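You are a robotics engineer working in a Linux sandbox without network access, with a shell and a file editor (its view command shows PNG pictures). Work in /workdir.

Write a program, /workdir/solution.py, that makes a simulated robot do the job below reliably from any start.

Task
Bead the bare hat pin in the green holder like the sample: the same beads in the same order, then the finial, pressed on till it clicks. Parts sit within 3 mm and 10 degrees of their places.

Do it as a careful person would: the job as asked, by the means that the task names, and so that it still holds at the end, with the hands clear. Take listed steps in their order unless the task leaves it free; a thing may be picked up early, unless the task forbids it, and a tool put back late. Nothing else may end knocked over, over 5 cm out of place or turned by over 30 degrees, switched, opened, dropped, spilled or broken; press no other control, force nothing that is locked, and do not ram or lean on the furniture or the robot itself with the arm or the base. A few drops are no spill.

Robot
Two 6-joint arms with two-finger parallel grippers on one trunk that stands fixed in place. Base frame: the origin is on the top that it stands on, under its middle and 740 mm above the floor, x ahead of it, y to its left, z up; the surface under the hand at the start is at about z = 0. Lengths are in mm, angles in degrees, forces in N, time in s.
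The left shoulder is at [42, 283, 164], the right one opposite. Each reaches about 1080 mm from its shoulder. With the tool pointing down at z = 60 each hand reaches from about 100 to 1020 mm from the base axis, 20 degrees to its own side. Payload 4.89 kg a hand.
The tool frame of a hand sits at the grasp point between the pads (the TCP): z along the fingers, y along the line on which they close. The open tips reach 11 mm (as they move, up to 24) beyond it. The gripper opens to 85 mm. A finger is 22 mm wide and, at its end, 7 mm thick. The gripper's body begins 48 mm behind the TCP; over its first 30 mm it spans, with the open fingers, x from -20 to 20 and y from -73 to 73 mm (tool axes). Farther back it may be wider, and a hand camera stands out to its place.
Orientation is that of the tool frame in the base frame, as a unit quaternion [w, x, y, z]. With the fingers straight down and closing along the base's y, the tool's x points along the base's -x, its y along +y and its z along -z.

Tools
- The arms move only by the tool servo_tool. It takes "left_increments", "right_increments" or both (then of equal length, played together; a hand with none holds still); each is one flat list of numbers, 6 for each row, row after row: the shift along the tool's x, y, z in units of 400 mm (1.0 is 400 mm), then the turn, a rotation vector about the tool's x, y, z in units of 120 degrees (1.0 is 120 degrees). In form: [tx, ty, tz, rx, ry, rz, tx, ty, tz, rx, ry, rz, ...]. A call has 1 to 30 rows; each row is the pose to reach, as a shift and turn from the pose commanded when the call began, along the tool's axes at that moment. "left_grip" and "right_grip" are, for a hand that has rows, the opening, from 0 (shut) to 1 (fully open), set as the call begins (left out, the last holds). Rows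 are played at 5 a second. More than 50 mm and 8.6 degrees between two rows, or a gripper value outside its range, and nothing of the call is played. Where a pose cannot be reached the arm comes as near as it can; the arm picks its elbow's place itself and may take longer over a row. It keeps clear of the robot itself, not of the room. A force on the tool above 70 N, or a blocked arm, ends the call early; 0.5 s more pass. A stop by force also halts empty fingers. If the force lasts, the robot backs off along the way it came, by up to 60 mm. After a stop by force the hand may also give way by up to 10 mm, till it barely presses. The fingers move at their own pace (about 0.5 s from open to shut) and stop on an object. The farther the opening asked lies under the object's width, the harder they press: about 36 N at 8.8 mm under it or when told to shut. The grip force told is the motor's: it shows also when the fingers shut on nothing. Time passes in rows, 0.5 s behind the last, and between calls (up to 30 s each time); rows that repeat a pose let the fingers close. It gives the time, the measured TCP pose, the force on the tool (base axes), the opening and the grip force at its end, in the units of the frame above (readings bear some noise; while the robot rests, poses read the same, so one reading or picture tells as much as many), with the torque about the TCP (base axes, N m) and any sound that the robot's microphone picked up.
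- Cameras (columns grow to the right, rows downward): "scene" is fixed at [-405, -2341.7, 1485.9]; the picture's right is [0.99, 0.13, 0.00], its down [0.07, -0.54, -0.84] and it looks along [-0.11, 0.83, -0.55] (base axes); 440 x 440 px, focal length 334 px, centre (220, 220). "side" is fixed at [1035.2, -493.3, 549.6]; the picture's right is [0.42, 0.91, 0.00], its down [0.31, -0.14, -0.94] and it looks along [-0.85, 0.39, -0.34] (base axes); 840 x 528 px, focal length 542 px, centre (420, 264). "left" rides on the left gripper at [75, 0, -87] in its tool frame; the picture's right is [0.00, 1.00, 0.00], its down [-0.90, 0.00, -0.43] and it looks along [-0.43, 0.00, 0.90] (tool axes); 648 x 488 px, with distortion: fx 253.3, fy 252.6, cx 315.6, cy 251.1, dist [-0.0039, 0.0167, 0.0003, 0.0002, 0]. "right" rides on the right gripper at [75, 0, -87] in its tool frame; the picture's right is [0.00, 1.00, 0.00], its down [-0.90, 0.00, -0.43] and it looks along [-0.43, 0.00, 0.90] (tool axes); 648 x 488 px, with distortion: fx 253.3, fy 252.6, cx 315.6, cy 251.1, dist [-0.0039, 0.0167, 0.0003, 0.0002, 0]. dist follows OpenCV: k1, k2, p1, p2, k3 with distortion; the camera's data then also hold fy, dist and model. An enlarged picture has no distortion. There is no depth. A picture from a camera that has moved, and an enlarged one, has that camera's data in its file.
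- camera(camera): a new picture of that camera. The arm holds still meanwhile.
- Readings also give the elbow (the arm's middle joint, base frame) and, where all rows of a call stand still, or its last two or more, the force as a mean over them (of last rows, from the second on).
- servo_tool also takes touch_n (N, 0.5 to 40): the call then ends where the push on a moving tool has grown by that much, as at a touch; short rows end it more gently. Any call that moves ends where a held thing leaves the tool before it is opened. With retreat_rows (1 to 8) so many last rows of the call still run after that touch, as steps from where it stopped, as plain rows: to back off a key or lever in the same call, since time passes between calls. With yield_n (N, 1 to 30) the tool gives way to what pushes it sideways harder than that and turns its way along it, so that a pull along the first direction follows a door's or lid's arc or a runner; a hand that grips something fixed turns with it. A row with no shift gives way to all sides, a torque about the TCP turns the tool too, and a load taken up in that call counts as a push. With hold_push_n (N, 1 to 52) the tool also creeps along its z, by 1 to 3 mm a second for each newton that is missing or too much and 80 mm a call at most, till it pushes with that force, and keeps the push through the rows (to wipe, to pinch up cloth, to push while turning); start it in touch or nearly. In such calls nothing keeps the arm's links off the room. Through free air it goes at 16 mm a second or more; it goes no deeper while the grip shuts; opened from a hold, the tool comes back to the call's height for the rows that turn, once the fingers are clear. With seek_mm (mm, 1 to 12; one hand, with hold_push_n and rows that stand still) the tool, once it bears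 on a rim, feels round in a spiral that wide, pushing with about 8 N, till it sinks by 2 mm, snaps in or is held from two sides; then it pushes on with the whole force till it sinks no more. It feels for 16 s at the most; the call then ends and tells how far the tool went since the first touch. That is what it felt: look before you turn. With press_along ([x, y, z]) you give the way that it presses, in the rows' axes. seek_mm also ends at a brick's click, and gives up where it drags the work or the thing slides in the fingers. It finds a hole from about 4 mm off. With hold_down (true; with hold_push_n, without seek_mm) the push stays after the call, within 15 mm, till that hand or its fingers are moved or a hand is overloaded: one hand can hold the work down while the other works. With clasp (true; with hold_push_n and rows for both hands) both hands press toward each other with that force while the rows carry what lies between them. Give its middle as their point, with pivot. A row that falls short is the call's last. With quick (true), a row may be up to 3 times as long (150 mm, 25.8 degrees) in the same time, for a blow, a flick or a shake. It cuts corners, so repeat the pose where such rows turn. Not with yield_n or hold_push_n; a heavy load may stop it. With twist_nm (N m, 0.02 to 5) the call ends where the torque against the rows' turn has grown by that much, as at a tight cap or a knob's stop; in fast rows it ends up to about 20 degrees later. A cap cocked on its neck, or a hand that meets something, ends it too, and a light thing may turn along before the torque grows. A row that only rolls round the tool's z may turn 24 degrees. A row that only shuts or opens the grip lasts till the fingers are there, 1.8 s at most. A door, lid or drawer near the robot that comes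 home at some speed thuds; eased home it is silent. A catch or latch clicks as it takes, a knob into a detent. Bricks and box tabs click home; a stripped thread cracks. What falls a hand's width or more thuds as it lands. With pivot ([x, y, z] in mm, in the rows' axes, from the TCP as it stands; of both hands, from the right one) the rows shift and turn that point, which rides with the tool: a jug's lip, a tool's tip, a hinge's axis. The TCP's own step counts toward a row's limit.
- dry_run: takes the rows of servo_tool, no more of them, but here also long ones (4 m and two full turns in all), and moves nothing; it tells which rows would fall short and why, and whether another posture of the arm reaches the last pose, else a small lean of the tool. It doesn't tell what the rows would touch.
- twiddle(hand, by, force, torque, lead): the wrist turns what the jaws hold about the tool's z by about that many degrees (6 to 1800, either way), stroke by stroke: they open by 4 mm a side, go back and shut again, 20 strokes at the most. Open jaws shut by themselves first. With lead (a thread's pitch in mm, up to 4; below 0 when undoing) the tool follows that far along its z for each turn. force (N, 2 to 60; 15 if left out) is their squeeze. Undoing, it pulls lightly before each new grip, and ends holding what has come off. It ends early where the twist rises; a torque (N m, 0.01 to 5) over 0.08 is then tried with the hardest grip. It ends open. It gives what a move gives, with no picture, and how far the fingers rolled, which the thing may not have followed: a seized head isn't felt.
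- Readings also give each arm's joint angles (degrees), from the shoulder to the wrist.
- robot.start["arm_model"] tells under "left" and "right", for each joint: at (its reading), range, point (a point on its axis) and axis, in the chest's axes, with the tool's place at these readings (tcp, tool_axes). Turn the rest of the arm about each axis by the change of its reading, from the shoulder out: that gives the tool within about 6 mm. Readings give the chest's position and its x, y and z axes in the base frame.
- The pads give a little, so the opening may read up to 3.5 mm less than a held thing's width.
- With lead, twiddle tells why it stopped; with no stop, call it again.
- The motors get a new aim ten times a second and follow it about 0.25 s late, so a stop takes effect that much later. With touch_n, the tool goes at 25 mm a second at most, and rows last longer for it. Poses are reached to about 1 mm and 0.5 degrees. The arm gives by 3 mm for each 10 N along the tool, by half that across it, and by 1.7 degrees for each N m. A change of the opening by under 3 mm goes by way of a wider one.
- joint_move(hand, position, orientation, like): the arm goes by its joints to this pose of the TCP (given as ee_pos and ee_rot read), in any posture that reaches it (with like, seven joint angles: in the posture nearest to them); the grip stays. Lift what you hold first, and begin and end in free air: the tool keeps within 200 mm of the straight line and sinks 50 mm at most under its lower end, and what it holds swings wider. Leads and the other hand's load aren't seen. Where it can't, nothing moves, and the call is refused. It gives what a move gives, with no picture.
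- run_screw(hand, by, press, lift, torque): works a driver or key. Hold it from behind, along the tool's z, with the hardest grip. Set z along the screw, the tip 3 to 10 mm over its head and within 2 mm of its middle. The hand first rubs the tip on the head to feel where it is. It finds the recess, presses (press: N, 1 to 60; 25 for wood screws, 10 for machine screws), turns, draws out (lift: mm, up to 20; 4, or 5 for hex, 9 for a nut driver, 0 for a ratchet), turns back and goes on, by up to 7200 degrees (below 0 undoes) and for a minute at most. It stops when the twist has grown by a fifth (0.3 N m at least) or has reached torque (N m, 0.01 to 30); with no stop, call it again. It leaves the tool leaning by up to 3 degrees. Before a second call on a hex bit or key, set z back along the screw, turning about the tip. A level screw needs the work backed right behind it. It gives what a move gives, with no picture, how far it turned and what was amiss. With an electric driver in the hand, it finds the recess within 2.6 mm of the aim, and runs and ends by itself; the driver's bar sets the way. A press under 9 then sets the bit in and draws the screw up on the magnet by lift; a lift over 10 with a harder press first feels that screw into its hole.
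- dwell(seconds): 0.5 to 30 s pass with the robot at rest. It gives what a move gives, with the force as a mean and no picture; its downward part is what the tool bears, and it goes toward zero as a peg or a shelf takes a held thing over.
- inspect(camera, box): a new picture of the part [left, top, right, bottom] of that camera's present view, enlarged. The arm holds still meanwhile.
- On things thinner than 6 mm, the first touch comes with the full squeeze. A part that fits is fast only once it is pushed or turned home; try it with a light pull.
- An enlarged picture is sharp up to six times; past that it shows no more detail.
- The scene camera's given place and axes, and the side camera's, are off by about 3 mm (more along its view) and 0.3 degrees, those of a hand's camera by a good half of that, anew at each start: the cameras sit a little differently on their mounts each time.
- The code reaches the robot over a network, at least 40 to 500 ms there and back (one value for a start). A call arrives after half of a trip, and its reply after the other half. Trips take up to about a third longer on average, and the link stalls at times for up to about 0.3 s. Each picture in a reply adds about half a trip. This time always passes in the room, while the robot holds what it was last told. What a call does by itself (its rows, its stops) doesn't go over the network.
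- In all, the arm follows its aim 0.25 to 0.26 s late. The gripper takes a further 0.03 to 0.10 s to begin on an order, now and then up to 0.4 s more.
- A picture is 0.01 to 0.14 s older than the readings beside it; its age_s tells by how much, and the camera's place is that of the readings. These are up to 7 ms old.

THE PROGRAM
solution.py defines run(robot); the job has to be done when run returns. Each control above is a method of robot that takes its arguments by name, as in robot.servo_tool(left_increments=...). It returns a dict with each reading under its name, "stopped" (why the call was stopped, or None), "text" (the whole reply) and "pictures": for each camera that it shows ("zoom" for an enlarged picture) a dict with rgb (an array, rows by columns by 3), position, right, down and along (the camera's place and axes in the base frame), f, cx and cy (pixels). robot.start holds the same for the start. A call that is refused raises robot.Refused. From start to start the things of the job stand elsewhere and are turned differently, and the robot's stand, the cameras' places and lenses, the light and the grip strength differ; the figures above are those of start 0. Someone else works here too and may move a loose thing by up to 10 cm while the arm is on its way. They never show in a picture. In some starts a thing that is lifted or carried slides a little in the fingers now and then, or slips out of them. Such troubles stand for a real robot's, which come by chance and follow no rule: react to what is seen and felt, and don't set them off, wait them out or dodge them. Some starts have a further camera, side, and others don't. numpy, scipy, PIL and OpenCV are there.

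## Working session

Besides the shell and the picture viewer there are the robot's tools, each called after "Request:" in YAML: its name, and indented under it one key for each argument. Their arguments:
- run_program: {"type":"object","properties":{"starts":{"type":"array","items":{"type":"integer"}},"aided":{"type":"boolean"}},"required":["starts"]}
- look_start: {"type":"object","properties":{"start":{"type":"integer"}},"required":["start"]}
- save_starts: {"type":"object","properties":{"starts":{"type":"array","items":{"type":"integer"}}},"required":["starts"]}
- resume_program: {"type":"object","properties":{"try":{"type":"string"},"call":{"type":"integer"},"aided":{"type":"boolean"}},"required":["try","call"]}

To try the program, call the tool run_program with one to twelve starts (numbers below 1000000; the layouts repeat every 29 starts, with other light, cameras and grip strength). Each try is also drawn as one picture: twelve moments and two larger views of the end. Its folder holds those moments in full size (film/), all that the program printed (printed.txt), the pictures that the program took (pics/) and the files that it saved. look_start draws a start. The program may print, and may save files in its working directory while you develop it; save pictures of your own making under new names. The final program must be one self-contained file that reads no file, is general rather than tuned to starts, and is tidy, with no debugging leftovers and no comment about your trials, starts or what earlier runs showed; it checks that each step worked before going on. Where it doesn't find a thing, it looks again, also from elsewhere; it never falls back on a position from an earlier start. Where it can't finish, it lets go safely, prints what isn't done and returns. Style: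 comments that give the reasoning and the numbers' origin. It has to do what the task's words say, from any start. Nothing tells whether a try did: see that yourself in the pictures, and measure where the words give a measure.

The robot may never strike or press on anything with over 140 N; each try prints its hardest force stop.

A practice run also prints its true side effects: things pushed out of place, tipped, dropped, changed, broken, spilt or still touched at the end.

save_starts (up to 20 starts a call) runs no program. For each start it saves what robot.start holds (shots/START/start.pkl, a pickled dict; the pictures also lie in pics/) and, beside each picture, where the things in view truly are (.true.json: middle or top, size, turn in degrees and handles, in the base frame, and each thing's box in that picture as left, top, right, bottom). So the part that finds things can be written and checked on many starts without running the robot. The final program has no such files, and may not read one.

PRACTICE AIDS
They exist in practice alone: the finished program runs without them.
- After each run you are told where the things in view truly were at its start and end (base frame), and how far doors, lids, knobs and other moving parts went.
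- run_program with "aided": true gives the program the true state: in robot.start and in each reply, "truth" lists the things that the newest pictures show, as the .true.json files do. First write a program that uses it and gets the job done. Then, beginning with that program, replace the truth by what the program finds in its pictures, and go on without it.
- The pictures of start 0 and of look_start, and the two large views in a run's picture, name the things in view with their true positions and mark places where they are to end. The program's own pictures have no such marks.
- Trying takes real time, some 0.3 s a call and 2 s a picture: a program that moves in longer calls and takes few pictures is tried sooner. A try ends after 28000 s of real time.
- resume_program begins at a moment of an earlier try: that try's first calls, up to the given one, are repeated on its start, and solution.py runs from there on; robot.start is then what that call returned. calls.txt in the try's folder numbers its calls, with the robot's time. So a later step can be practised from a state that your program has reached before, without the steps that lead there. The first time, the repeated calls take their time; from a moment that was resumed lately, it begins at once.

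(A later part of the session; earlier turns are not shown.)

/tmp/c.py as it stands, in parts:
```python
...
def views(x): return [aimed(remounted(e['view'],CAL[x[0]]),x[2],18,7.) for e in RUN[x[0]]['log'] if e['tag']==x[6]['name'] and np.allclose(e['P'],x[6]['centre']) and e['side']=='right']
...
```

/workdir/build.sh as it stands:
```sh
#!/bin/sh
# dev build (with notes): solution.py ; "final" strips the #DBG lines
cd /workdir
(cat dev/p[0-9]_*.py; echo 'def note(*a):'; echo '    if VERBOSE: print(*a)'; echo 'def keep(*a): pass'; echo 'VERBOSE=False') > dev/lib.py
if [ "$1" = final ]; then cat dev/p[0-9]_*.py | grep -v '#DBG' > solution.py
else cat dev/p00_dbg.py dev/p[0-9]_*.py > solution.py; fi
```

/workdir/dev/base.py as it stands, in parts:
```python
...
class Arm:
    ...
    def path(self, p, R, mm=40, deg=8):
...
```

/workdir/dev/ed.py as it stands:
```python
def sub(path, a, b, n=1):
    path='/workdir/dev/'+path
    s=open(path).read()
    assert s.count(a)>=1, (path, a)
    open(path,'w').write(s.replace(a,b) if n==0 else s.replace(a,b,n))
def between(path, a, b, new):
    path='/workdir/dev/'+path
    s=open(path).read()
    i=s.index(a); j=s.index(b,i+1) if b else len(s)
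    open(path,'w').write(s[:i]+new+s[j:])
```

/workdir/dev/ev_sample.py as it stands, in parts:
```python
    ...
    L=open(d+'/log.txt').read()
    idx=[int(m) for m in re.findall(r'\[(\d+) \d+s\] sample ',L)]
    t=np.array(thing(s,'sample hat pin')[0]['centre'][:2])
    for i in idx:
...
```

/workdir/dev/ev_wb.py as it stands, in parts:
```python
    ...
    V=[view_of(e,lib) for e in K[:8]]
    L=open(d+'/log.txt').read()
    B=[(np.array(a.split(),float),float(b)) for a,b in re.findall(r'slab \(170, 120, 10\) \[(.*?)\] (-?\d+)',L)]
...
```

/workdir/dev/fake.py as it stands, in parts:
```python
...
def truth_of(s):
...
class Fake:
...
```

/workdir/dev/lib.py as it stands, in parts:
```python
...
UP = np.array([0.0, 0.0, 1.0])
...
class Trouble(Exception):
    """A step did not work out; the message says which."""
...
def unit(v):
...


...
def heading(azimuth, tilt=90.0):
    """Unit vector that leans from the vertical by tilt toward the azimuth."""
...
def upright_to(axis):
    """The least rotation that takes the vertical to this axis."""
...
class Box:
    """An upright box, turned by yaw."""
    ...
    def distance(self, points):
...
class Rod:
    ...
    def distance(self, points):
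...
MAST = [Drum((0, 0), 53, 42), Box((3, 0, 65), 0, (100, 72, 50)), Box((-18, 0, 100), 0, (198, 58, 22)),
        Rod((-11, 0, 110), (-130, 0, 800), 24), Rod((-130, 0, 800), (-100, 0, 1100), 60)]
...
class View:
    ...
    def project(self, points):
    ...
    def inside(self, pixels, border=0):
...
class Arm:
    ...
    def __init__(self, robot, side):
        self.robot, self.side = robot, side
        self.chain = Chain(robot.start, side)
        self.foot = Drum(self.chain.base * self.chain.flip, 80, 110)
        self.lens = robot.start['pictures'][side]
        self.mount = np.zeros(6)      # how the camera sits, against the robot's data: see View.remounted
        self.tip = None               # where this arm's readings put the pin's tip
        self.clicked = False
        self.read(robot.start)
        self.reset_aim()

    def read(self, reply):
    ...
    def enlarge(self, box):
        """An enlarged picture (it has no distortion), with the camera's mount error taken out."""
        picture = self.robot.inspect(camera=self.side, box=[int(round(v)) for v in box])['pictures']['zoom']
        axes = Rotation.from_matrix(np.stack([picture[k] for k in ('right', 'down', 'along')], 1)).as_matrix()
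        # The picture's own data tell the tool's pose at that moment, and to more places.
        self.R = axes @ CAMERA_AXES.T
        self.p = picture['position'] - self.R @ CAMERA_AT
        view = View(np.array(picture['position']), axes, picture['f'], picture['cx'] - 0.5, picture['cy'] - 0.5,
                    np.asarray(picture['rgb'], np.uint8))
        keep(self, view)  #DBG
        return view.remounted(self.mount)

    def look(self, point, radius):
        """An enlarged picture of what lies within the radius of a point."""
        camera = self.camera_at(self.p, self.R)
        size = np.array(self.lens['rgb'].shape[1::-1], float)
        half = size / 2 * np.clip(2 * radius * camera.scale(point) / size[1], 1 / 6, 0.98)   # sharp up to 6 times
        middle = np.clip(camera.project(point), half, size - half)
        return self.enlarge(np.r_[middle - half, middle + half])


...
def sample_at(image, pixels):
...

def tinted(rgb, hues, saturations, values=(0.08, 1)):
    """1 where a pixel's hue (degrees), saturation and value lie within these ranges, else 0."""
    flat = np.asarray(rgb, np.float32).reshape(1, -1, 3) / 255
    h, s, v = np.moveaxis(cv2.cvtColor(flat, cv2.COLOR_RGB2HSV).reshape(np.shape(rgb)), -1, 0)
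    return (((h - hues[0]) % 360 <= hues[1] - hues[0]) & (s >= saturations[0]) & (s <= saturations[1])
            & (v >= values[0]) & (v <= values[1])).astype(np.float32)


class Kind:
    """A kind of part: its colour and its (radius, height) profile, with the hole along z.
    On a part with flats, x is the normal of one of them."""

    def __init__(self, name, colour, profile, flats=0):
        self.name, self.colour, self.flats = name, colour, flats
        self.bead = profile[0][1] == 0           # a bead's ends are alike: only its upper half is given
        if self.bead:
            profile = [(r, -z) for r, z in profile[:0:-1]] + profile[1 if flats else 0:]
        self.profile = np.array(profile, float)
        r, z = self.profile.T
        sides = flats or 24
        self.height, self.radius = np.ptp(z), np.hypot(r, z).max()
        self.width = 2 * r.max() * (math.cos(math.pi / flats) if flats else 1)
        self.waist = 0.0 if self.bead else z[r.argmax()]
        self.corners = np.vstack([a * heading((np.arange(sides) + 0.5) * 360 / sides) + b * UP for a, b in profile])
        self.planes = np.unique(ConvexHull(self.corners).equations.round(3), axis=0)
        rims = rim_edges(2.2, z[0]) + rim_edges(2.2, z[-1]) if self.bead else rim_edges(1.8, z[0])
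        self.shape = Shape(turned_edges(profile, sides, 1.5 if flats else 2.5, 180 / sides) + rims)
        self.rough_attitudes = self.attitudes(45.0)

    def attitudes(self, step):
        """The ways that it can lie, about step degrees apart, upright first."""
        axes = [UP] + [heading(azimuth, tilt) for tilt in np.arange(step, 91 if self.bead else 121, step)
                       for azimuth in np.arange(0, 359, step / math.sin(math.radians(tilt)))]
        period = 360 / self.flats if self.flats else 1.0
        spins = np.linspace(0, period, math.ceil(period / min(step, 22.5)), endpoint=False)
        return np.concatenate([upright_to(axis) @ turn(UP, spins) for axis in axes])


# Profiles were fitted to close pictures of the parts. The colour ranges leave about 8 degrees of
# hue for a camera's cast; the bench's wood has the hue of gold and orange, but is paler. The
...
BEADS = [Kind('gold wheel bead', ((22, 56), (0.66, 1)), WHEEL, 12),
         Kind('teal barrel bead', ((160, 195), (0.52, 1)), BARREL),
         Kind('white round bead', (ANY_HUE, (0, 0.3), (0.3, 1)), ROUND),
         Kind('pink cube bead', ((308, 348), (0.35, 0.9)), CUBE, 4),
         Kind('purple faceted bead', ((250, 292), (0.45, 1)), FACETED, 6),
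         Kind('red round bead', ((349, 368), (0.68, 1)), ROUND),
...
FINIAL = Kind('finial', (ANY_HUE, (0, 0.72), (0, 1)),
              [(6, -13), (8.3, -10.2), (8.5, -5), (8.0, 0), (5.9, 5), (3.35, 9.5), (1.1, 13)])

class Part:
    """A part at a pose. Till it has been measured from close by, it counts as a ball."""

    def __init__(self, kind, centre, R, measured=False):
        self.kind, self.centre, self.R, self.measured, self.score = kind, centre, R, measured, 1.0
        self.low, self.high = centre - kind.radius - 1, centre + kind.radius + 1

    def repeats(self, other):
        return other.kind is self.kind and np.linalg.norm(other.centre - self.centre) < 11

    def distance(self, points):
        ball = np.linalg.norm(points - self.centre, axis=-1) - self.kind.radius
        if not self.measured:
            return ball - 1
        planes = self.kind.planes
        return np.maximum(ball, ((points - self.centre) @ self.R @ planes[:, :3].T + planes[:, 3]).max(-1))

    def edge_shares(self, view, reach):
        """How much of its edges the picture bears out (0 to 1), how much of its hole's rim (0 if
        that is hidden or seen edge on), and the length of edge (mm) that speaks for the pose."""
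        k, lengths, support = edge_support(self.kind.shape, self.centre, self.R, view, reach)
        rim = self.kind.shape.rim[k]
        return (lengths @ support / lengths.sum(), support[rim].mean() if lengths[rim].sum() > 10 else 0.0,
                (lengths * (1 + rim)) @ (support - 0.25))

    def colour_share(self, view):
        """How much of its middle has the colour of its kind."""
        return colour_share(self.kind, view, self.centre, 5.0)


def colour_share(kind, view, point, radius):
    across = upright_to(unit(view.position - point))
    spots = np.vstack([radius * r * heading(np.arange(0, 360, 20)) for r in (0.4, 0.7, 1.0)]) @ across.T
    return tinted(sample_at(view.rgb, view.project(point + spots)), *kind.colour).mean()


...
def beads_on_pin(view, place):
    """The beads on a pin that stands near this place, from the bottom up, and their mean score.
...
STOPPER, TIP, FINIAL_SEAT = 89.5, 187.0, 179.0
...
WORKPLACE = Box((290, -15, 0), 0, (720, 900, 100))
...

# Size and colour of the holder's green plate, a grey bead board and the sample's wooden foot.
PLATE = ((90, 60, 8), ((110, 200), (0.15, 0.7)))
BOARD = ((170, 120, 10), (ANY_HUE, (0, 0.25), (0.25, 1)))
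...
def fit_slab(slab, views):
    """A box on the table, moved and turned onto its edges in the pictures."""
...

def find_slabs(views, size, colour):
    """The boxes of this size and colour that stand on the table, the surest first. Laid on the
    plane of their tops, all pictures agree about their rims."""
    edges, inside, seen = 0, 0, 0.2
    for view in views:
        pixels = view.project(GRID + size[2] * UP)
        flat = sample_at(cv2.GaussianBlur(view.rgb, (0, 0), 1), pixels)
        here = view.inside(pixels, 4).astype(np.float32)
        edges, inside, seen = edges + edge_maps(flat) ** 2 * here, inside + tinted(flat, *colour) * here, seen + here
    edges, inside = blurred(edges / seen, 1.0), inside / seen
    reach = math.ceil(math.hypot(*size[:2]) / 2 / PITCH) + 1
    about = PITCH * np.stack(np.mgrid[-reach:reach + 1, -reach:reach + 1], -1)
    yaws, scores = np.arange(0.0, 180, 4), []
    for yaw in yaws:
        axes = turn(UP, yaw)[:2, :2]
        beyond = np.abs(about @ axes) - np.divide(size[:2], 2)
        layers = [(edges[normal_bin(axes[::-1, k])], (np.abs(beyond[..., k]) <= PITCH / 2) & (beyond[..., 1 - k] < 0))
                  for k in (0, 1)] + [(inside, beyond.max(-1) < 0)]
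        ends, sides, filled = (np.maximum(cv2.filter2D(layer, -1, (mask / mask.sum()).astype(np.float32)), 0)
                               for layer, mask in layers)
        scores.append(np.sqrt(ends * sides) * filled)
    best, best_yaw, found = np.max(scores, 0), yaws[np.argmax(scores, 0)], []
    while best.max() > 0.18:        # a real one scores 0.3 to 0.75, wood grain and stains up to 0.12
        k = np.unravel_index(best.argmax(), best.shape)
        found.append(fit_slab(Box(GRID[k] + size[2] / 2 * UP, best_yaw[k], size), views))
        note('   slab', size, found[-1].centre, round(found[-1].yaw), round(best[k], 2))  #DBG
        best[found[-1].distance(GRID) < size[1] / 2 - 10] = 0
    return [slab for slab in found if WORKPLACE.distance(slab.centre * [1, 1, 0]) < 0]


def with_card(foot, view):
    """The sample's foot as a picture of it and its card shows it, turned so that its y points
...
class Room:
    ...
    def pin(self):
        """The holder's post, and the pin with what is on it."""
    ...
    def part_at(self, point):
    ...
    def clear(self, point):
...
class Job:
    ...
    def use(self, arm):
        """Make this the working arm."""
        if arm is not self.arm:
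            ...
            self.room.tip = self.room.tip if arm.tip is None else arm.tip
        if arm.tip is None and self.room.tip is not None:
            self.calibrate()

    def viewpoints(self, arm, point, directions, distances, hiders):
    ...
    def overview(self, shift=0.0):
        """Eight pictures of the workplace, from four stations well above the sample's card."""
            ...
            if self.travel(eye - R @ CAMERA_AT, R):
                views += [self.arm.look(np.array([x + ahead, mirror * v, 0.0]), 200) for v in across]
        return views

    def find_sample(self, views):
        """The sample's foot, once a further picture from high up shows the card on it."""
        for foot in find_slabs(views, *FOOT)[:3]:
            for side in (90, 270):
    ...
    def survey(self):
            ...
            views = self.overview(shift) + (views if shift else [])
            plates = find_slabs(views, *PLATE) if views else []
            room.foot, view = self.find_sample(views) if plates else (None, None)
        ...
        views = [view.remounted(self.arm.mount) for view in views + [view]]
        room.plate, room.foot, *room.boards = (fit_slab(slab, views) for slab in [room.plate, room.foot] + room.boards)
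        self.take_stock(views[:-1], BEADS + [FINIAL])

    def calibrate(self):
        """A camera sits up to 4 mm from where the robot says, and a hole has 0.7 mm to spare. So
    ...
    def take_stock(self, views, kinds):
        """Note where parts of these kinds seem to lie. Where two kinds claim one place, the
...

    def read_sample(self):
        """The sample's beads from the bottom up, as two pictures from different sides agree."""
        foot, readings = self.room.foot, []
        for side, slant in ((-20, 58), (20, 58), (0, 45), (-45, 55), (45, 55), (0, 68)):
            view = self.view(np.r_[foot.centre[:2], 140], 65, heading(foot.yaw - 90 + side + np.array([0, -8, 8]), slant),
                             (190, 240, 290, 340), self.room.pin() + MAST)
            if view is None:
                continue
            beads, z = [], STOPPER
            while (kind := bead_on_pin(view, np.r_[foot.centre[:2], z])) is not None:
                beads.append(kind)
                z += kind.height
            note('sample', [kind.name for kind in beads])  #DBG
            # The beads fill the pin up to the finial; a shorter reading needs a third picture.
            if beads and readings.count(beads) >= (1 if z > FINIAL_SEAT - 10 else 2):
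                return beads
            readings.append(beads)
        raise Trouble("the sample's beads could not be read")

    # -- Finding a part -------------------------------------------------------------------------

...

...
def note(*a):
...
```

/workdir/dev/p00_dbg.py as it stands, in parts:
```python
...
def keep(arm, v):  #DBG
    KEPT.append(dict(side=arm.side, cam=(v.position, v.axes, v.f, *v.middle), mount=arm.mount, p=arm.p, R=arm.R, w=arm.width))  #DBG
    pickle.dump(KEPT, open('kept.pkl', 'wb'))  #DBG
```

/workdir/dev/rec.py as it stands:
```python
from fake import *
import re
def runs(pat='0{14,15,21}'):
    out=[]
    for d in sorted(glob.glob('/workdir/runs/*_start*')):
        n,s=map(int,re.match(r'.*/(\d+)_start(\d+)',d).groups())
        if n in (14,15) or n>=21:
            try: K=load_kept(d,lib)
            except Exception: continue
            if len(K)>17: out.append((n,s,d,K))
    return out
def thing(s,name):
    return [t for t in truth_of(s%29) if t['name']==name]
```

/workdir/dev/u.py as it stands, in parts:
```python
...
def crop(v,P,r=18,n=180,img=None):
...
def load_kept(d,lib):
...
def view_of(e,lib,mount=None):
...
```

```bash
cd /workdir/dev; python3 - <<'E'
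from ed import *
sub('p1_arm.py',"""        self.tip = None               # where this arm's readings put the pin's tip
""","""        self.gain = np.ones(3)        # takes the colour cast out of its pictures
        self.tip = None               # where this arm's readings put the pin's tip
""")
sub('p1_arm.py',"""                    np.asarray(picture['rgb'], np.uint8))
""","""                    np.uint8(np.minimum(picture['rgb'] * self.gain, 255)))
""")
sub('p1_arm.py',"""    def look(self, point, radius):
""",'''    def balance(self, views):
        """Take the colour cast out of these pictures of the whole bench, and out of all that
        follow. The palest 3 % of the bench are its grey boards."""
        pixels = np.vstack([cv2.blur(view.rgb, (7, 7))[::3, ::3].reshape(-1, 3) for view in views])
        pixels = pixels[pixels.max(1) < 245]        # glare is clipped, and tells nothing
        grey = np.median(pixels[pixels.min(1) >= np.percentile(pixels.min(1), 97)], 0)
        self.gain = self.gain * grey.mean() / grey
        for view in views:
            view.rgb = np.uint8(np.minimum(view.rgb * (grey.mean() / grey), 255))

    def look(self, point, radius):
''')
sub('p6_job.py',"""                views += [self.arm.look(np.array([x + ahead, mirror * v, 0.0]), 200) for v in across]
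        return views
""","""                views += [self.arm.look(np.array([x + ahead, mirror * v, 0.0]), 200) for v in across]
        if not views:
            raise Trouble(f'the {self.arm.side} arm cannot get above the bench')
        self.arm.balance(views)
        return views
""")
sub('p6_job.py',"""        if arm.tip is None and self.room.tip is not None:
            self.calibrate()
""","""        if arm.tip is None and self.room.tip is not None:      # its camera is yet to be set up
            self.overview()
            self.calibrate()
""")
sub('p6_job.py',"plates = find_slabs(views, *PLATE) if views else []","plates = find_slabs(views, *PLATE)")
sub('p00_dbg.py',"mount=arm.mount,","mount=arm.mount, gain=arm.gain,")
E
../build.sh
cat >> rec.py <<'E'
class _A: pass
def gain_of(K):
    a=_A(); a.gain=np.ones(3); lib.Arm.balance(a,[view_of(e,lib) for e in K[:8]]); return a.gain
def bview(e,g,mount=None):
    v=view_of(e,lib,mount); v.rgb=np.uint8(np.minimum(v.rgb*g,255)); return v
E
cat > ev_col.py <<'E'
from rec import *
from lib import *
import collections
KN={k.name:k for k in BEADS+[FINIAL]}
def hsv(C): return cv2.cvtColor(np.float32(C).reshape(1,-1,3)/255,cv2.COLOR_RGB2HSV)[0]
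def disc(view,point,radius):
    across = upright_to(unit(view.position - point))
    spots = np.vstack([radius * r * heading(np.arange(0, 360, 20)) for r in (0.4, 0.7, 1.0)]) @ across.T
    return sample_at(view.rgb, view.project(point + spots))
D=collections.defaultdict(list)
for n,s,d,K in runs():
    g=gain_of(K); L=open(d+'/log.txt').read()
    for i,name,c,sc in re.findall(r'\[(\d+) \d+s\]    measure (.*?) \d \[(.*?)\] \d+ \[(.*?)\]',L):
        e=K[int(i)-1]; sc=np.array(sc.split(),float)
        if e['side']!='right' or sc[0]<0.6: continue
        c=np.array(c.split(),float)
        D['m',name].append((s,i,disc(view_of(e,lib),c,5.),disc(bview(e,g),c,5.)))
    if s not in (44,47):
      t=np.array(thing(s,'sample hat pin')[0]['centre'][:2])
      for i in re.findall(r'\[(\d+) \d+s\] sample ',L):
        e=K[int(i)-1]
        if e['side']!='right': continue
        z=STOPPER; v0,v1=view_of(e,lib),bview(e,g)
        for k in (0,1,2,3,4,0):
            kind=BEADS[k]; c=np.r_[t,z+kind.height/2]; z+=kind.height
            tw=unit((v0.position-c)*[1,1,0])
            fl=[c+0.47*kind.width*tw+zz*kind.height*UP for zz in(-.15,.15)]
            D['p',kind.name].append((s,i,*[np.vstack([disc(v,p,2.5) for p in fl]) for v in (v0,v1)]))
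    V0=[view_of(e,lib,K[18]['mount'] if K[18]['side']=='right' else None) for e in K[:8]]; V1=[bview(e,g,K[18]['mount'] if K[18]['side']=='right' else None) for e in K[:8]]
    for t in truth_of(s%29):
        name=t['name'].replace('pin finial','finial')
        if name in KN:
            c=np.array(t['centre'])
            for j,(v0,v1) in enumerate(zip(V0,V1)):
                if v0.inside(v0.project(c),15): D['o',name].append((s,j+1,disc(v0,c,5.),disc(v1,c,5.)))
pickle.dump(dict(D),open('/tmp/col.pkl','wb'))
for key in sorted(D,key=lambda k:k[::-1]):
    kind=KN[key[1]]; o=f'{key[0]} {key[1]:20s} {len(D[key]):3d}'
    for j in (2,3):
        M=np.array([np.median(hsv(r[j]),0) for r in D[key]]); sh=[tinted(r[j],*kind.colour).mean() for r in D[key]]
        h=(M[:,0]-kind.colour[0][0]+60)%360+kind.colour[0][0]-60
        o+=f' | h {np.percentile(h,[3,50,97]).round()} s {np.percentile(M[:,1],[3,50,97])} v {np.percentile(M[:,2],[3])} sh {np.percentile(sh,[0,5,50])}'
    print(o)
E
OMP_NUM_THREADS=1 python3 ev_col.py
```

```text
m blue cube bead         2 | h [222. 224. 225.] s [0.74 0.76 0.79] v [0.26] sh [0.94 0.94 0.94] | h [223. 224. 225.] s [0.78 0.8  0.82] v [0.28] sh [0.96 0.96 0.97]
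o blue cube bead        29 | h [219. 221. 224.] s [0.71 0.79 0.83] v [0.22] sh [0.89 0.91 0.98] | h [221. 222. 225.] s [0.77 0.82 0.86] v [0.26] sh [0.87 0.94 0.98]
m finial                37 | h [22. 28. 36.] s [0.04 0.3  0.49] v [0.29] sh [1. 1. 1.] | h [ 24.  27. 221.] s [0.08 0.18 0.45] v [0.27] sh [1. 1. 1.]
o finial                68 | h [20. 26. 30.] s [0.1  0.4  0.62] v [0.24] sh [0.65 0.91 1.  ] | h [18. 26. 30.] s [0.09 0.32 0.53] v [0.23] sh [0.78 1.   1.  ]
m gold wheel bead      108 | h [32. 37. 57.] s [0.33 0.79 0.92] v [0.27] sh [0.22 0.31 0.83] | h [34. 38. 66.] s [0.3  0.76 0.92] v [0.24] sh [0.13 0.31 0.78]
o gold wheel bead      132 | h [32. 36. 47.] s [0.44 0.83 0.93] v [0.28] sh [0.09 0.3  0.81] | h [35. 37. 51.] s [0.32 0.81 0.91] v [0.26] sh [0.07 0.22 0.77]
p gold wheel bead       92 | h [25. 29. 34.] s [0.85 0.93 0.96] v [0.28] sh [0.81 0.83 0.94] | h [27. 31. 34.] s [0.85 0.92 0.96] v [0.26] sh [0.81 0.84 0.95]
o orange barrel bead    34 | h [24. 27. 34.] s [0.8  0.83 0.9 ] v [0.55] sh [0.54 0.77 0.94] | h [25. 28. 34.] s [0.79 0.82 0.88] v [0.53] sh [0.52 0.76 0.93]
m pink cube bead        48 | h [318. 333. 341.] s [0.48 0.59 0.71] v [0.41] sh [0.33 0.84 0.93] | h [312. 322. 336.] s [0.46 0.57 0.7 ] v [0.39] sh [0.31 0.72 0.93]
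o pink cube bead        83 | h [322. 332. 344.] s [0.45 0.57 0.69] v [0.48] sh [0.57 0.78 0.96] | h [315. 321. 333.] s [0.42 0.55 0.68] v [0.45] sh [0.44 0.82 0.96]
p pink cube bead        46 | h [330. 339. 346.] s [0.56 0.69 0.73] v [0.43] sh [0.54 0.97 1.  ] | h [327. 334. 341.] s [0.54 0.68 0.71] v [0.4] sh [1. 1. 1.]
m purple faceted bead   54 | h [264. 269. 274.] s [0.64 0.7  0.8 ] v [0.33] sh [0.74 0.77 0.94] | h [261. 264. 267.] s [0.66 0.73 0.81] v [0.35] sh [0.76 0.79 0.94]
o purple faceted bead   59 | h [264. 269. 278.] s [0.64 0.69 0.8 ] v [0.23] sh [0.63 0.81 0.98] | h [262. 264. 267.] s [0.66 0.72 0.81] v [0.26] sh [0.67 0.81 0.98]
p purple faceted bead   46 | h [267. 273. 287.] s [0.57 0.72 0.79] v [0.21] sh [0.64 0.77 0.87] | h [263. 269. 279.] s [0.59 0.74 0.81] v [0.22] sh [0.78 0.79 0.88]
o red round bead        49 | h [355. 357. 364.] s [0.61 0.81 0.88] v [0.44] sh [0.35 0.45 0.78] | h [354. 355. 357.] s [0.61 0.81 0.88] v [0.42] sh [0.35 0.45 0.78]
m teal barrel bead      47 | h [166. 175. 180.] s [0.68 0.76 0.81] v [0.23] sh [0.59 0.68 0.98] | h [174. 180. 182.] s [0.7  0.77 0.82] v [0.23] sh [0.61 0.79 0.98]
o teal barrel bead      83 | h [165. 176. 180.] s [0.71 0.75 0.85] v [0.34] sh [0.63 0.85 1.  ] | h [176. 181. 183.] s [0.73 0.77 0.87] v [0.34] sh [0.78 0.87 1.  ]
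p teal barrel bead      46 | h [163. 172. 178.] s [0.68 0.76 0.8 ] v [0.22] sh [0.56 0.69 0.85] | h [172. 177. 180.] s [0.71 0.77 0.82] v [0.22] sh [0.7  0.76 0.88]
m white round bead      48 | h [28. 44. 78.] s [0.01 0.07 0.17] v [0.62] sh [0.89 0.95 0.96] | h [ 45. 195. 216.] s [0.01 0.04 0.08] v [0.6] sh [0.89 0.94 0.96]
o white round bead      80 | h [27. 44. 92.] s [0.01 0.05 0.23] v [0.6] sh [0.2  0.91 1.  ] | h [ 40. 204. 220.] s [0.01 0.05 0.1 ] v [0.6] sh [0.87 0.91 1.  ]
p white round bead      46 | h [30. 38. 70.] s [0.04 0.16 0.3 ] v [0.48] sh [0.37 0.47 0.83] | h [ 35.  48. 165.] s [0.02 0.07 0.18] v [0.45] sh [0.56 0.77 0.89]
```

```bash
cd /workdir/dev; python3 - <<'E'
from ed import *
between('p3_parts.py','def tinted(','class Kind:','''def tinted(rgb, colour):
    """1 where a pixel has the colour, else 0. A colour is a list of shades, and each of those
    gives the least and the most of hue (degrees), saturation and value."""
    flat = np.asarray(rgb, np.float32).reshape(1, -1, 3) / 255
    h, s, v = np.moveaxis(cv2.cvtColor(flat, cv2.COLOR_RGB2HSV).reshape(np.shape(rgb)), -1, 0)
    return np.any([((h - h0) % 360 <= h1 - h0) & (s >= s0) & (s <= s1) & (v >= v0) & (v <= v1)
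                   for (h0, h1), (s0, s1), (v0, v1) in colour], 0).astype(np.float32)


''')
between('p3_parts.py','# Profiles were fitted','class Part:','''# Profiles and colours were measured in close pictures of the parts; the ranges leave about 10
# degrees of hue to spare. The bench's wood has the hue of gold and orange, but is paler; gold
# that mirrors a lamp is pale too, but yellower. The finial mirrors whatever it stands on.
ANY_HUE, LIT = (0, 360), (0.08, 1)
WHEEL = [(9.0, 0), (9.0, 3.55), (7.3, 5)]
BARREL = [(8.45, 0), (8.2, 3.5), (7.35, 7), (5.85, 10)]
ROUND = [(10.05, 0), (9.7, 2.8), (8.65, 5.3), (6.85, 7.4), (4.85, 9)]
CUBE = [(11.3, 0), (11.3, 6.9), (10.0, 8)]
FACETED = [(11.0, 0), (11.0, 4), (6.75, 7)]
BEADS = [Kind('gold wheel bead', [((22, 56), (0.64, 1), LIT), ((42, 80), (0.15, 1), (0.5, 1))], WHEEL, 12),
         Kind('teal barrel bead', [((162, 195), (0.52, 1), LIT)], BARREL),
         Kind('white round bead', [(ANY_HUE, (0, 0.3), (0.3, 1))], ROUND),
         Kind('pink cube bead', [((302, 347), (0.3, 0.9), LIT)], CUBE, 4),
         Kind('purple faceted bead', [((250, 290), (0.45, 1), LIT)], FACETED, 6),
         Kind('red round bead', [((348, 367), (0.55, 1), LIT)], ROUND),
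         Kind('orange barrel bead', [((15, 42), (0.66, 1), (0.42, 1))], BARREL),
         Kind('blue cube bead', [((210, 236), (0.55, 1), LIT)], CUBE, 4)]
FINIAL = Kind('finial', [(ANY_HUE, (0, 0.66), (0, 1))],
              [(6, -13), (8.3, -10.2), (8.5, -5), (8.0, 0), (5.9, 5), (3.35, 9.5), (1.1, 13)])


''')
sub('p3_parts.py',', *kind.colour)',', kind.colour)',0)
sub('p4_room.py',', *kind.colour)',', kind.colour)',0)
sub('p4_room.py','tinted(flat, *colour)','tinted(flat, colour)',0)
between('p4_room.py','PLATE = (','CARD = ','''PLATE = ((90, 60, 8), [((110, 205), (0.09, 0.7), LIT)])
BOARD = ((170, 120, 10), [(ANY_HUE, (0, 0.2), (0.25, 1))])
FOOT = ((110, 60, 40), [((31, 58), (0.16, 0.68), (0.3, 1))])
''')
sub('p4_room.py','while best.max() > 0.18: ','while best.max() > THR: ')
E
../build.sh; echo 'THR=0.1' >> lib.py
cat > ev_room.py <<'E'
from rec import *
from lib import *
import collections
KN={k.name:k for k in BEADS+[FINIAL]}
part=int(sys.argv[1])
for j,(n,s,d,K) in enumerate(runs()):
    if j%2!=part: continue
    g=gain_of(K)
    m=next((e['mount'] for e in K if e['side']=='right' and e['mount'].any()),np.zeros(6))
    V=[bview(e,g,np.zeros(6)) for e in K[:8]]
    N=[]; lib.note=lambda *a: N.append(a)
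    o=f'{n} {s} L{s%29}'
    res=[]
    for S in (PLATE,FOOT,BOARD):
        N.clear(); F=find_slabs(V,*S); res.append(F)
        o+=' | '+' '.join(f'{a[-1]:.2f}'+('' if WORKPLACE.distance(a[2]*[1,1,0])<0 else 'x') for a in N)
    T=thing(s,'sample hat pin')
    if T and res[1]: o+=f' foot err {np.linalg.norm(res[1][0].centre[:2]-T[0]["centre"][:2]):.0f}'
    print(o,flush=True)
E
(OMP_NUM_THREADS=1 python3 ev_room.py 0 > /tmp/a & OMP_NUM_THREADS=1 python3 ev_room.py 1 > /tmp/b; wait); sort /tmp/a /tmp/b
```

```text
14 0 L0 | 0.54 | 0.35 | 0.72 0.64 foot err 2
14 1 L1 | 0.42 | 0.36 0.20x | 0.70 0.69 foot err 4
14 4 L4 | 0.44 | 0.42 0.16x | 0.74 0.71 0.10 foot err 1
15 31 L2 | 0.47 | 0.42 0.18x | 0.76 0.72 foot err 1
15 32 L3 | 0.46 | 0.35 0.15x | 0.72 0.71 0.10x foot err 1
15 35 L6 | 0.46 | 0.41 0.17x | 0.70 0.67 0.12 foot err 3
15 36 L7 | 0.48 | 0.43 0.33x 0.33x | 0.73 0.70 foot err 3
15 39 L10 | 0.52 | 0.50 | 0.75 0.70 foot err 2
15 44 L15 | 0.45 | 0.34x 0.32 0.28x 0.16x | 0.73 0.69 foot err 1
15 47 L18 | 0.52 | 0.52 | 0.71 0.71 0.12 foot err 4
15 50 L21 | 0.50 | 0.45 | 0.73 0.70 foot err 1
15 51 L22 | 0.44 | 0.41 | 0.74 0.66 0.12 foot err 2
15 53 L24 | 0.49 | 0.49 0.23x | 0.74 0.73 foot err 4
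15 57 L28 | 0.48 | 0.48 0.11x | 0.76 0.73 foot err 1
21 60 L2 | 0.46 | 0.41 0.21x | 0.73 0.72 foot err 1
21 61 L3 | 0.47 | 0.37 0.16x | 0.72 0.71 0.10 foot err 2
21 63 L5 | 0.49 | 0.42 0.17x | 0.73 0.73 foot err 1
21 66 L8 | 0.43 | 0.35x 0.32x 0.27 | 0.74 0.73 foot err 2
21 67 L9 | 0.45 | 0.24 0.17x | 0.74 0.69 foot err 1
21 69 L11 | 0.51 | 0.49 | 0.76 0.67 foot err 2
21 70 L12 | 0.51 | 0.49 0.12x | 0.75 0.72 foot err 1
21 71 L13 | 0.43 | 0.41 0.33x 0.11x | 0.72 0.67 foot err 1
21 73 L15 | 0.45 | 0.33 0.13x | 0.70 0.67 0.21 foot err 2
21 75 L17 | 0.50 | 0.50 0.12x | 0.76 0.71 foot err 11
21 76 L18 | 0.50 | 0.45 0.17x | 0.70 0.69 foot err 1
21 78 L20 | 0.47 | 0.52 0.12x | 0.73 0.71 foot err 1
```

```bash
cd /workdir/dev; python3 - <<'E'
from ed import *
between('p4_room.py','# Size and colour of the holder','CARD = ','''# The holder's green plate, a grey bead board and the sample's wooden foot: size, colour, and the
# least score for find_slabs, which is half of what such a thing gets in poor light.
PLATE = ((90, 60, 8), [((110, 205), (0.09, 0.7), LIT)], 0.21)
BOARD = ((170, 120, 10), [(ANY_HUE, (0, 0.2), (0.25, 1))], 0.32)
FOOT = ((110, 60, 40), [((31, 58), (0.16, 0.68), (0.3, 1))], 0.12)
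''')
sub('p4_room.py','def find_slabs(views, size, colour):','def find_slabs(views, size, colour, least):')
sub('p4_room.py','while best.max() > THR:        # a real one scores 0.3 to 0.75, wood grain and stains up to 0.12','while best.max() > least:')
sub('p6_job.py',"""        room.plate, room.foot, *room.boards = (fit_slab(slab, views) for slab in [room.plate, room.foot] + room.boards)
""","""        room.plate, *room.boards = (fit_slab(slab, views) for slab in [room.plate] + room.boards)
        room.foot = with_card(room.foot, views[-1]) or room.foot
""")
between('p6_job.py','    def read_sample(self):','    # -- Finding a part','''    def read_sample(self):
        """The sample's beads from the bottom up, as two pictures from different sides agree."""
        foot, readings = self.room.foot, []
        for side, slant in ((-20, 58), (20, 58), (0, 45), (-45, 55), (45, 55), (0, 68), (-30, 45), (30, 45)):
            directions = heading(foot.yaw - 90 + side + np.array([0, -8, 8]), slant)
            view = self.view(np.r_[foot.centre[:2], 140], 65, directions, (190, 240, 290, 340), self.room.pin() + MAST)
            if view is None:
                continue
            beads, score = beads_on_pin(view, foot.centre)
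            note('sample', [kind.name for kind in beads], round(score, 2))  #DBG
            # A true reading scores 0.5 to 0.7 and fills the pin up to the finial. One that falls
            # short in either needs two more pictures.
            sure = score > 0.45 and STOPPER + sum(kind.height for kind in beads) > FINIAL_SEAT - 10
            readings += [beads] * (2 if sure else 1)
            if beads and readings.count(beads) >= 4:
                return beads
        raise Trouble("the sample's beads could not be read")

''')
E
../build.sh
cat > ev_spot.py <<'E'
from rec import *
from lib import *
KN={k.name:k for k in BEADS+[FINIAL]}
part=int(sys.argv[1])
class R0:
    def __init__(s,st): s.start=st
for j,(n,s,d,K) in enumerate(runs()):
    if j%2!=part or (len(sys.argv)>2 and str(s) not in sys.argv[2:]): continue
    g=gain_of(K)
    m=next((e['mount'] for e in K if e['side']=='right' and e['mount'].any()),np.zeros(6))
    V=[bview(e,g,m) for e in K[:8]]
    job=Job(Fake(s%29)); room=job.room
    room.plate=find_slabs(V,*PLATE)[0]; room.boards=find_slabs(V,*BOARD); f=find_slabs(V,*FOOT)[0]
    T=thing(s,'sample hat pin'); room.foot=Box(np.r_[T[0]['centre'][:2],20],T[0]['yaw'],FOOT[0]) if T else f
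    room.tip=np.r_[room.plate.centre[:2],TIP]
    job.take_stock(V,BEADS+[FINIAL])
    TT=[(KN[t['name'].replace('pin finial','finial')],np.array(t['centre'])) for t in truth_of(s%29) if t['name'].replace('pin finial','finial') in KN]
    o=f'{n} {s} L{s%29} '
    for k in BEADS[:5]+[FINIAL]:
        ls=sorted([l for l in job.leads if l.kind is k],key=lambda l:-l.score)
        o+='| '+k.name[:2]+' '+' '.join(f'{l.score:.2f}'+('*' if any(kk is k and np.linalg.norm(c-l.centre)<11 for kk,c in TT) else '') for l in ls[:3] if l.score>0.18)+' '
    miss=[kk.name[:2] for kk,c in TT if room.part_at(c) is None]
    print(o,'unnoted',miss,len(TT),len(room.parts),flush=True)
E
(OMP_NUM_THREADS=1 python3 ev_spot.py 0 > /tmp/a & OMP_NUM_THREADS=1 python3 ev_spot.py 1 > /tmp/b; wait); sort /tmp/a /tmp/b
```

```text
14 0 L0 | go 0.77* 0.57* 0.37 | te 0.80* | wh 0.77* | pi 0.64 | pu 0.69* | fi 0.39* 0.29 0.29  unnoted [] 7 10
14 1 L1 | go 0.72* 0.66* 0.34 | te 0.95* | wh 1.00* | pi 0.77* | pu 0.82* | fi 0.44* 0.23  unnoted [] 9 10
14 4 L4 | go 0.65* 0.63* 0.31 | te 0.75* | wh 0.99* 0.37 | pi 0.76* | pu 0.82* | fi 0.39* 0.36 0.30  unnoted [] 10 11
15 31 L2 | go 0.28* 0.28 0.25* | te 0.95* | wh 0.98* 0.19 0.18 | pi 0.67* | pu 0.81* | fi 0.56* 0.23 0.22  unnoted [] 10 10
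15 32 L3 | go 0.69* 0.66* 0.35 | te 0.94* | wh 0.81* 0.18 | pi 0.64* | pu 0.63* | fi 0.59* 0.28 0.19  unnoted [] 7 10
15 35 L6 | go 0.65* 0.59* 0.32 | te 0.96* | wh 0.93* | pi 0.90* | pu 0.84* | fi 0.52* 0.19 0.19  unnoted [] 7 10
15 36 L7 | go 0.73 0.67* 0.25 | te 0.92* | wh 0.98* | pi 0.72* | pu 0.86* | fi 0.43* 0.26  unnoted [] 9 10
15 39 L10 | go 0.69* 0.38* 0.33 | te 0.65* | wh 0.94* 0.38 | pi 0.70* | pu 0.76* | fi 0.45* 0.39 0.30  unnoted [] 9 10
15 44 L15 | go 0.77* 0.74* 0.38 | te 0.92* | wh 0.99* | pi 0.55* | pu 0.25 | fi 0.32 0.25 0.23  unnoted ['pu', 'fi'] 9 8
15 47 L18 | go 0.71 0.62* 0.33 | te 0.66* | wh 0.98* | pi 0.85* | pu 0.89 | fi 0.58* 0.26 0.24  unnoted [] 5 10
15 50 L21 | go 0.89* 0.69* 0.30 | te 0.91* | wh 0.99* | pi 0.75* | pu 0.60* | fi 0.55* 0.38 0.21  unnoted [] 9 11
15 51 L22 | go 0.80* 0.72* 0.33 | te 0.78* | wh 0.97* 0.18 | pi 0.64* | pu 0.85* | fi 0.51* 0.28 0.27  unnoted [] 7 10
15 53 L24 | go 0.74* 0.74* 0.34 | te 0.92* | wh 0.99* 0.18 | pi 0.77* | pu 0.88* | fi 0.45* 0.26 0.18  unnoted [] 9 10
15 57 L28 | go 0.72* 0.64* 0.34 | te 0.93* | wh 0.98* 0.19 | pi 0.63* | pu 0.82* | fi 0.48* 0.34 0.26  unnoted [] 9 11
21 60 L2 | go 0.74* 0.71* 0.31 | te 0.94* | wh 1.00* | pi 0.72* | pu 0.82* | fi 0.61* 0.23 0.18  unnoted [] 10 10
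21 61 L3 | go 0.70* 0.67 0.63* | te 0.80* | wh 0.50* 0.23 0.21 | pi 0.88* | pu 0.53* | fi 0.50* 0.28 0.26  unnoted [] 7 10
21 63 L5 | go 0.76* 0.65 0.33 | te 0.76* | wh 0.99* | pi 0.92* | pu 0.90* | fi 0.37* 0.27 0.19  unnoted [] 8 10
21 66 L8 | go 0.83 0.78* 0.34 | te 0.92* | wh 0.93* 0.30 | pi 0.87* | pu 0.82* | fi 0.50* 0.22  unnoted [] 6 10
21 67 L9 | go 0.64* 0.63 0.34 | te  | wh 0.55* | pi 0.64* | pu 0.64* | fi 0.44 0.44 0.32  unnoted ['te'] 8 10
21 69 L11 | go 0.68* 0.65* 0.25 | te 0.92* | wh 0.99* | pi 0.62* | pu 0.88 | fi 0.40* 0.35 0.32  unnoted [] 8 11
21 70 L12 | go 0.71* 0.67* 0.32 | te 0.91* | wh 0.99* | pi 0.83* | pu 0.75* | fi 0.45* 0.24 0.21  unnoted [] 9 10
21 71 L13 | go 0.67* 0.61* 0.34 | te 0.91* | wh 0.98* | pi 0.76* | pu 0.74* | fi 0.40* 0.18  unnoted [] 10 10
21 73 L15 | go 0.70* 0.65* 0.32 | te 0.90* | wh 0.98* 0.29 | pi 0.58* | pu 0.44* | fi 0.44* 0.38 0.25  unnoted [] 9 11
21 75 L17 | go 0.74* 0.54* 0.26 | te 0.93* | wh 1.00* | pi 0.77* | pu 0.82* | fi 0.42* 0.28 0.21  unnoted [] 10 10
21 76 L18 | go 0.73 0.49* 0.38 | te 0.83* | wh 0.97* | pi 0.94* | pu 0.86 | fi 0.48* 0.25 0.20  unnoted [] 5 10
21 78 L20 | go 0.55 0.28 0.23 | te 0.79* | wh 0.99* 0.36 | pi 0.84* | pu 0.86 | fi 0.69 0.38* 0.23  unnoted [] 7 10
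```

```bash
cd /workdir/dev; cat > /tmp/t.py <<'E'
import sys; sys.path.insert(0,'/workdir/dev')
from rec import *
from lib import *
rows=[]
for r,s,name in (('015_start31',31,'gold wheel bead'),('015_start44',44,'purple faceted bead'),('015_start44',44,'pin finial'),('021_start67',67,'teal barrel bead'),('021_start61',61,'white round bead')):
    K=load_kept('/workdir/runs/'+r,lib); g=gain_of(K)
    V=[bview(e,g) for e in K[:8]]
    for t in thing(s,name):
        c=np.array(t['centre']); print(s,name,c)
        ims=[crop(v,c,45,200) for v in V if v.inside(v.project(c),5)][:4]
        rows.append(np.hstack(ims+[ims[0]*0]*(4-len(ims))))
cv2.imwrite('/tmp/m.png',np.hstack([np.vstack(rows[:3]),np.vstack(rows[3:6])]))
E
python3 /tmp/t.py
```

```text
31 gold wheel bead [399. -72.   5.]
31 gold wheel bead [454. -46.   5.]
44 purple faceted bead [ 16. 205.   7.]Traceback (most recent call last):
  File "/tmp/t.py", line 11, in <module>
    rows.append(np.hstack(ims+[ims[0]*0]*(4-len(ims))))
                               ~~~^^^
IndexError: list index out of range
```

View /tmp/m.png

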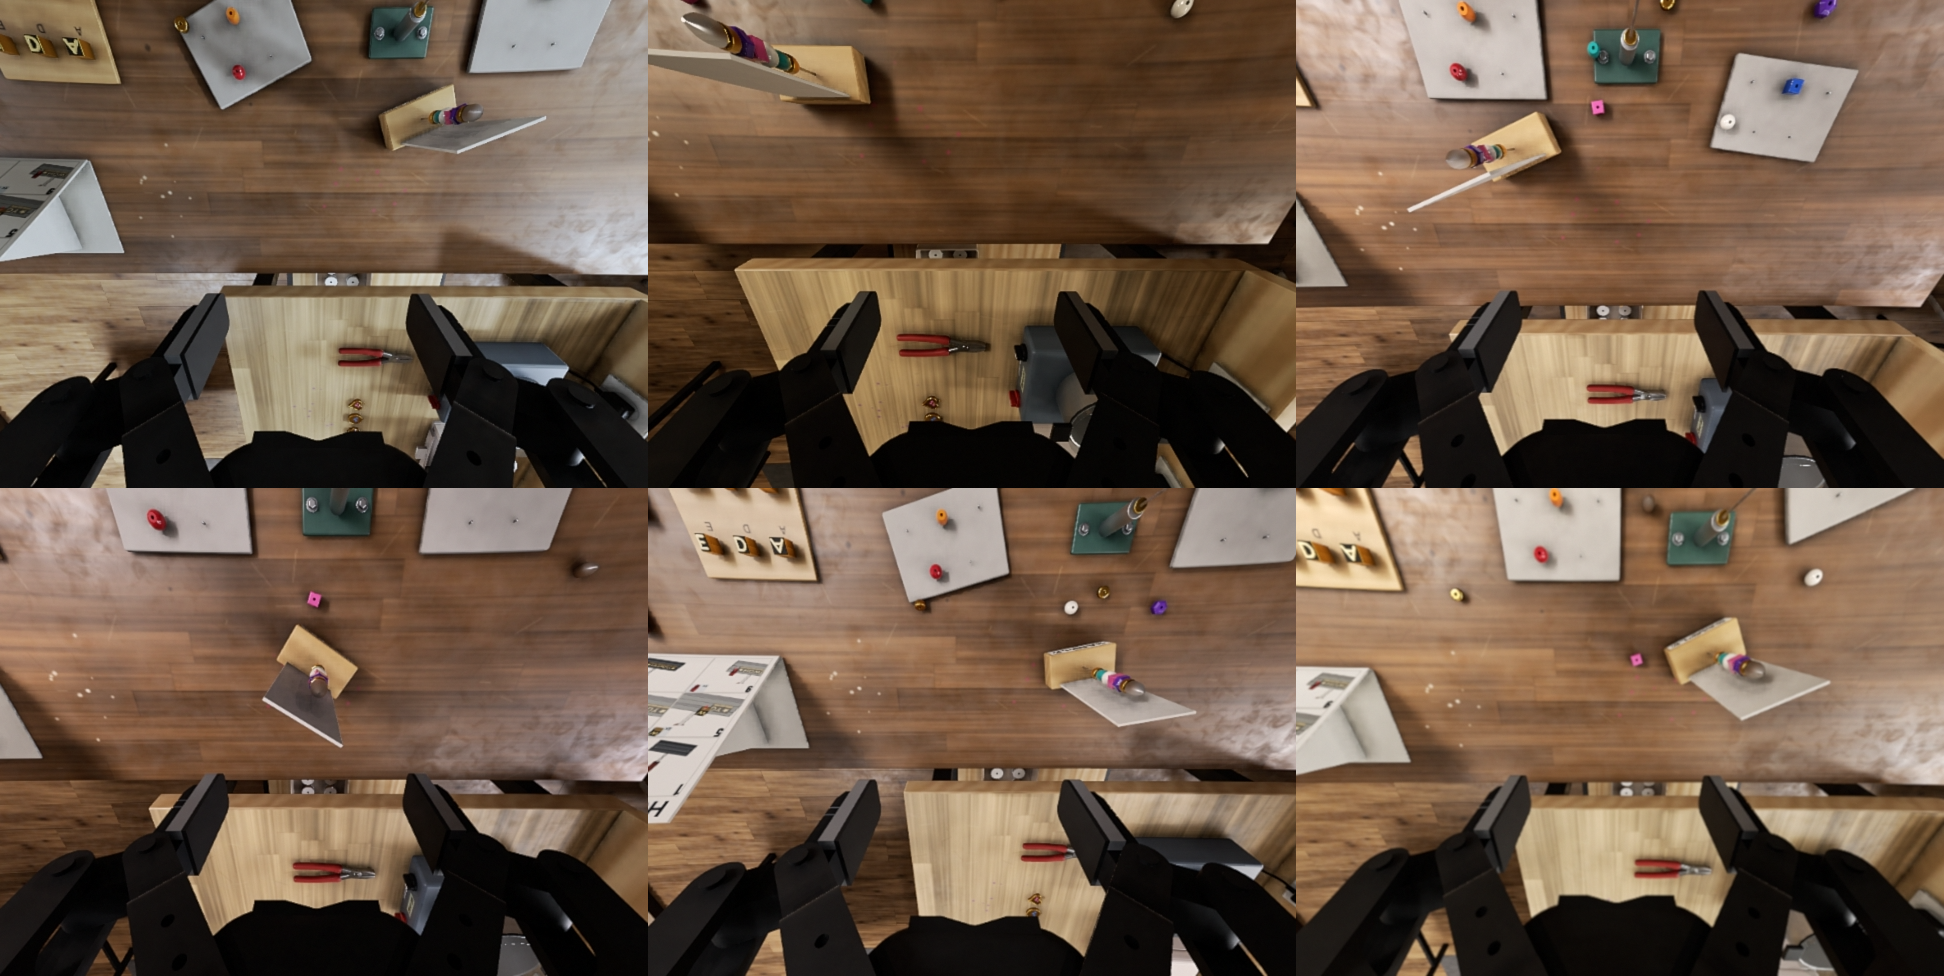

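```bash
cd /workdir/dev; cat > /tmp/t.py <<'E'
import sys; sys.path.insert(0,'/workdir/dev')
from rec import *
from lib import *
rows=[]
for r,s,name in (('015_start31',31,'gold wheel bead'),('021_start73',73,'purple faceted bead'),('021_start73',73,'pin finial'),('021_start67',67,'teal barrel bead'),('021_start61',61,'white round bead')):
    K=load_kept('/workdir/runs/'+r,lib); g=gain_of(K)
    V=[bview(e,g) for e in K[:8]]
    for t in thing(s,name):
        c=np.array(t['centre']); print(s,name,c)
        ims=[crop(v,c,45,200) for v in V if v.inside(v.project(c),5)][:4]
        rows.append(np.hstack(ims+[np.zeros((200,200,3),np.uint8)]*(4-len(ims))))
cv2.imwrite('/tmp/m.png',np.hstack([np.vstack(rows[:3]),np.vstack(rows[3:6])]))
E
python3 /tmp/t.py; grep 'spot\|teal' ../runs/021_start67/log.txt | head -40
```

```text
31 gold wheel bead [399. -72.   5.]
31 gold wheel bead [454. -46.   5.]
73 purple faceted bead [ 16. 205.   7.]
73 pin finial [140. 148.  23.]
67 teal barrel bead [ 295. -104.   18.]
61 white round bead [347. 270.   9.]
[41 51s]    spot gold wheel bead [(0.72, [260.0, -258.0, 23.0]), (0.65, [198.0, -388.0, 8.0]), (0.49, [242.0, -9.0, 7.0])]
[41 52s]    spot teal barrel bead [(0.93, [295.0, -103.0, 19.0])]
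[41 54s]    spot white round bead [(0.91, [380.0, 91.0, 19.0]), (0.17, [341.0, -178.0, 9.0]), (0.16, [320.0, -22.0, 7.0])]
[41 55s]    spot pink cube bead [(0.67, [360.0, -99.0, 8.0])]
[41 55s]    spot purple faceted bead [(0.67, [255.0, 189.0, 9.0])]
[41 56s]    spot red round bead [(0.65, [320.0, -287.0, 19.0]), (0.0, [359.0, -101.0, 9.0])]
[41 56s]    spot orange barrel bead [(0.84, [260.0, -259.0, 21.0])]
[41 57s]    spot blue cube bead [(0.61, [337.0, 172.0, 17.0])]
[41 64s]    spot finial [(0.46, [147.0, 46.0, 11.0]), (0.24, [278.0, -88.0, 14.0]), (0.22, [13.0, 326.0, 11.0])]
[42 65s] sample ['gold wheel bead', 'teal barrel bead', 'white round bead', 'pink cube bead', 'purple faceted bead', 'gold wheel bead']
[43 65s] sample ['gold wheel bead', 'teal barrel bead', 'white round bead', 'pink cube bead', 'purple faceted bead', 'gold wheel bead']
[49 73s]    measure teal barrel bead 1 [ 294.05 -103.47   17.73] 0 [0.91 0.87 0.98]
[50 73s]    measure teal barrel bead 2 [ 294.22 -103.55   17.55] 0 [0.92 0.88 0.95]
[50 75s] grasp left teal barrel bead 0.87 z [ 0.25  0.43 -0.87] y [ 0.86 -0.51  0.  ] at [-3.  -0.  18.5] 26.9
[79 99s] END ['gold wheel bead', 'teal barrel bead', 'white round bead', 'pink cube bead', 'purple faceted bead', 'gold wheel bead', 'finial']
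```

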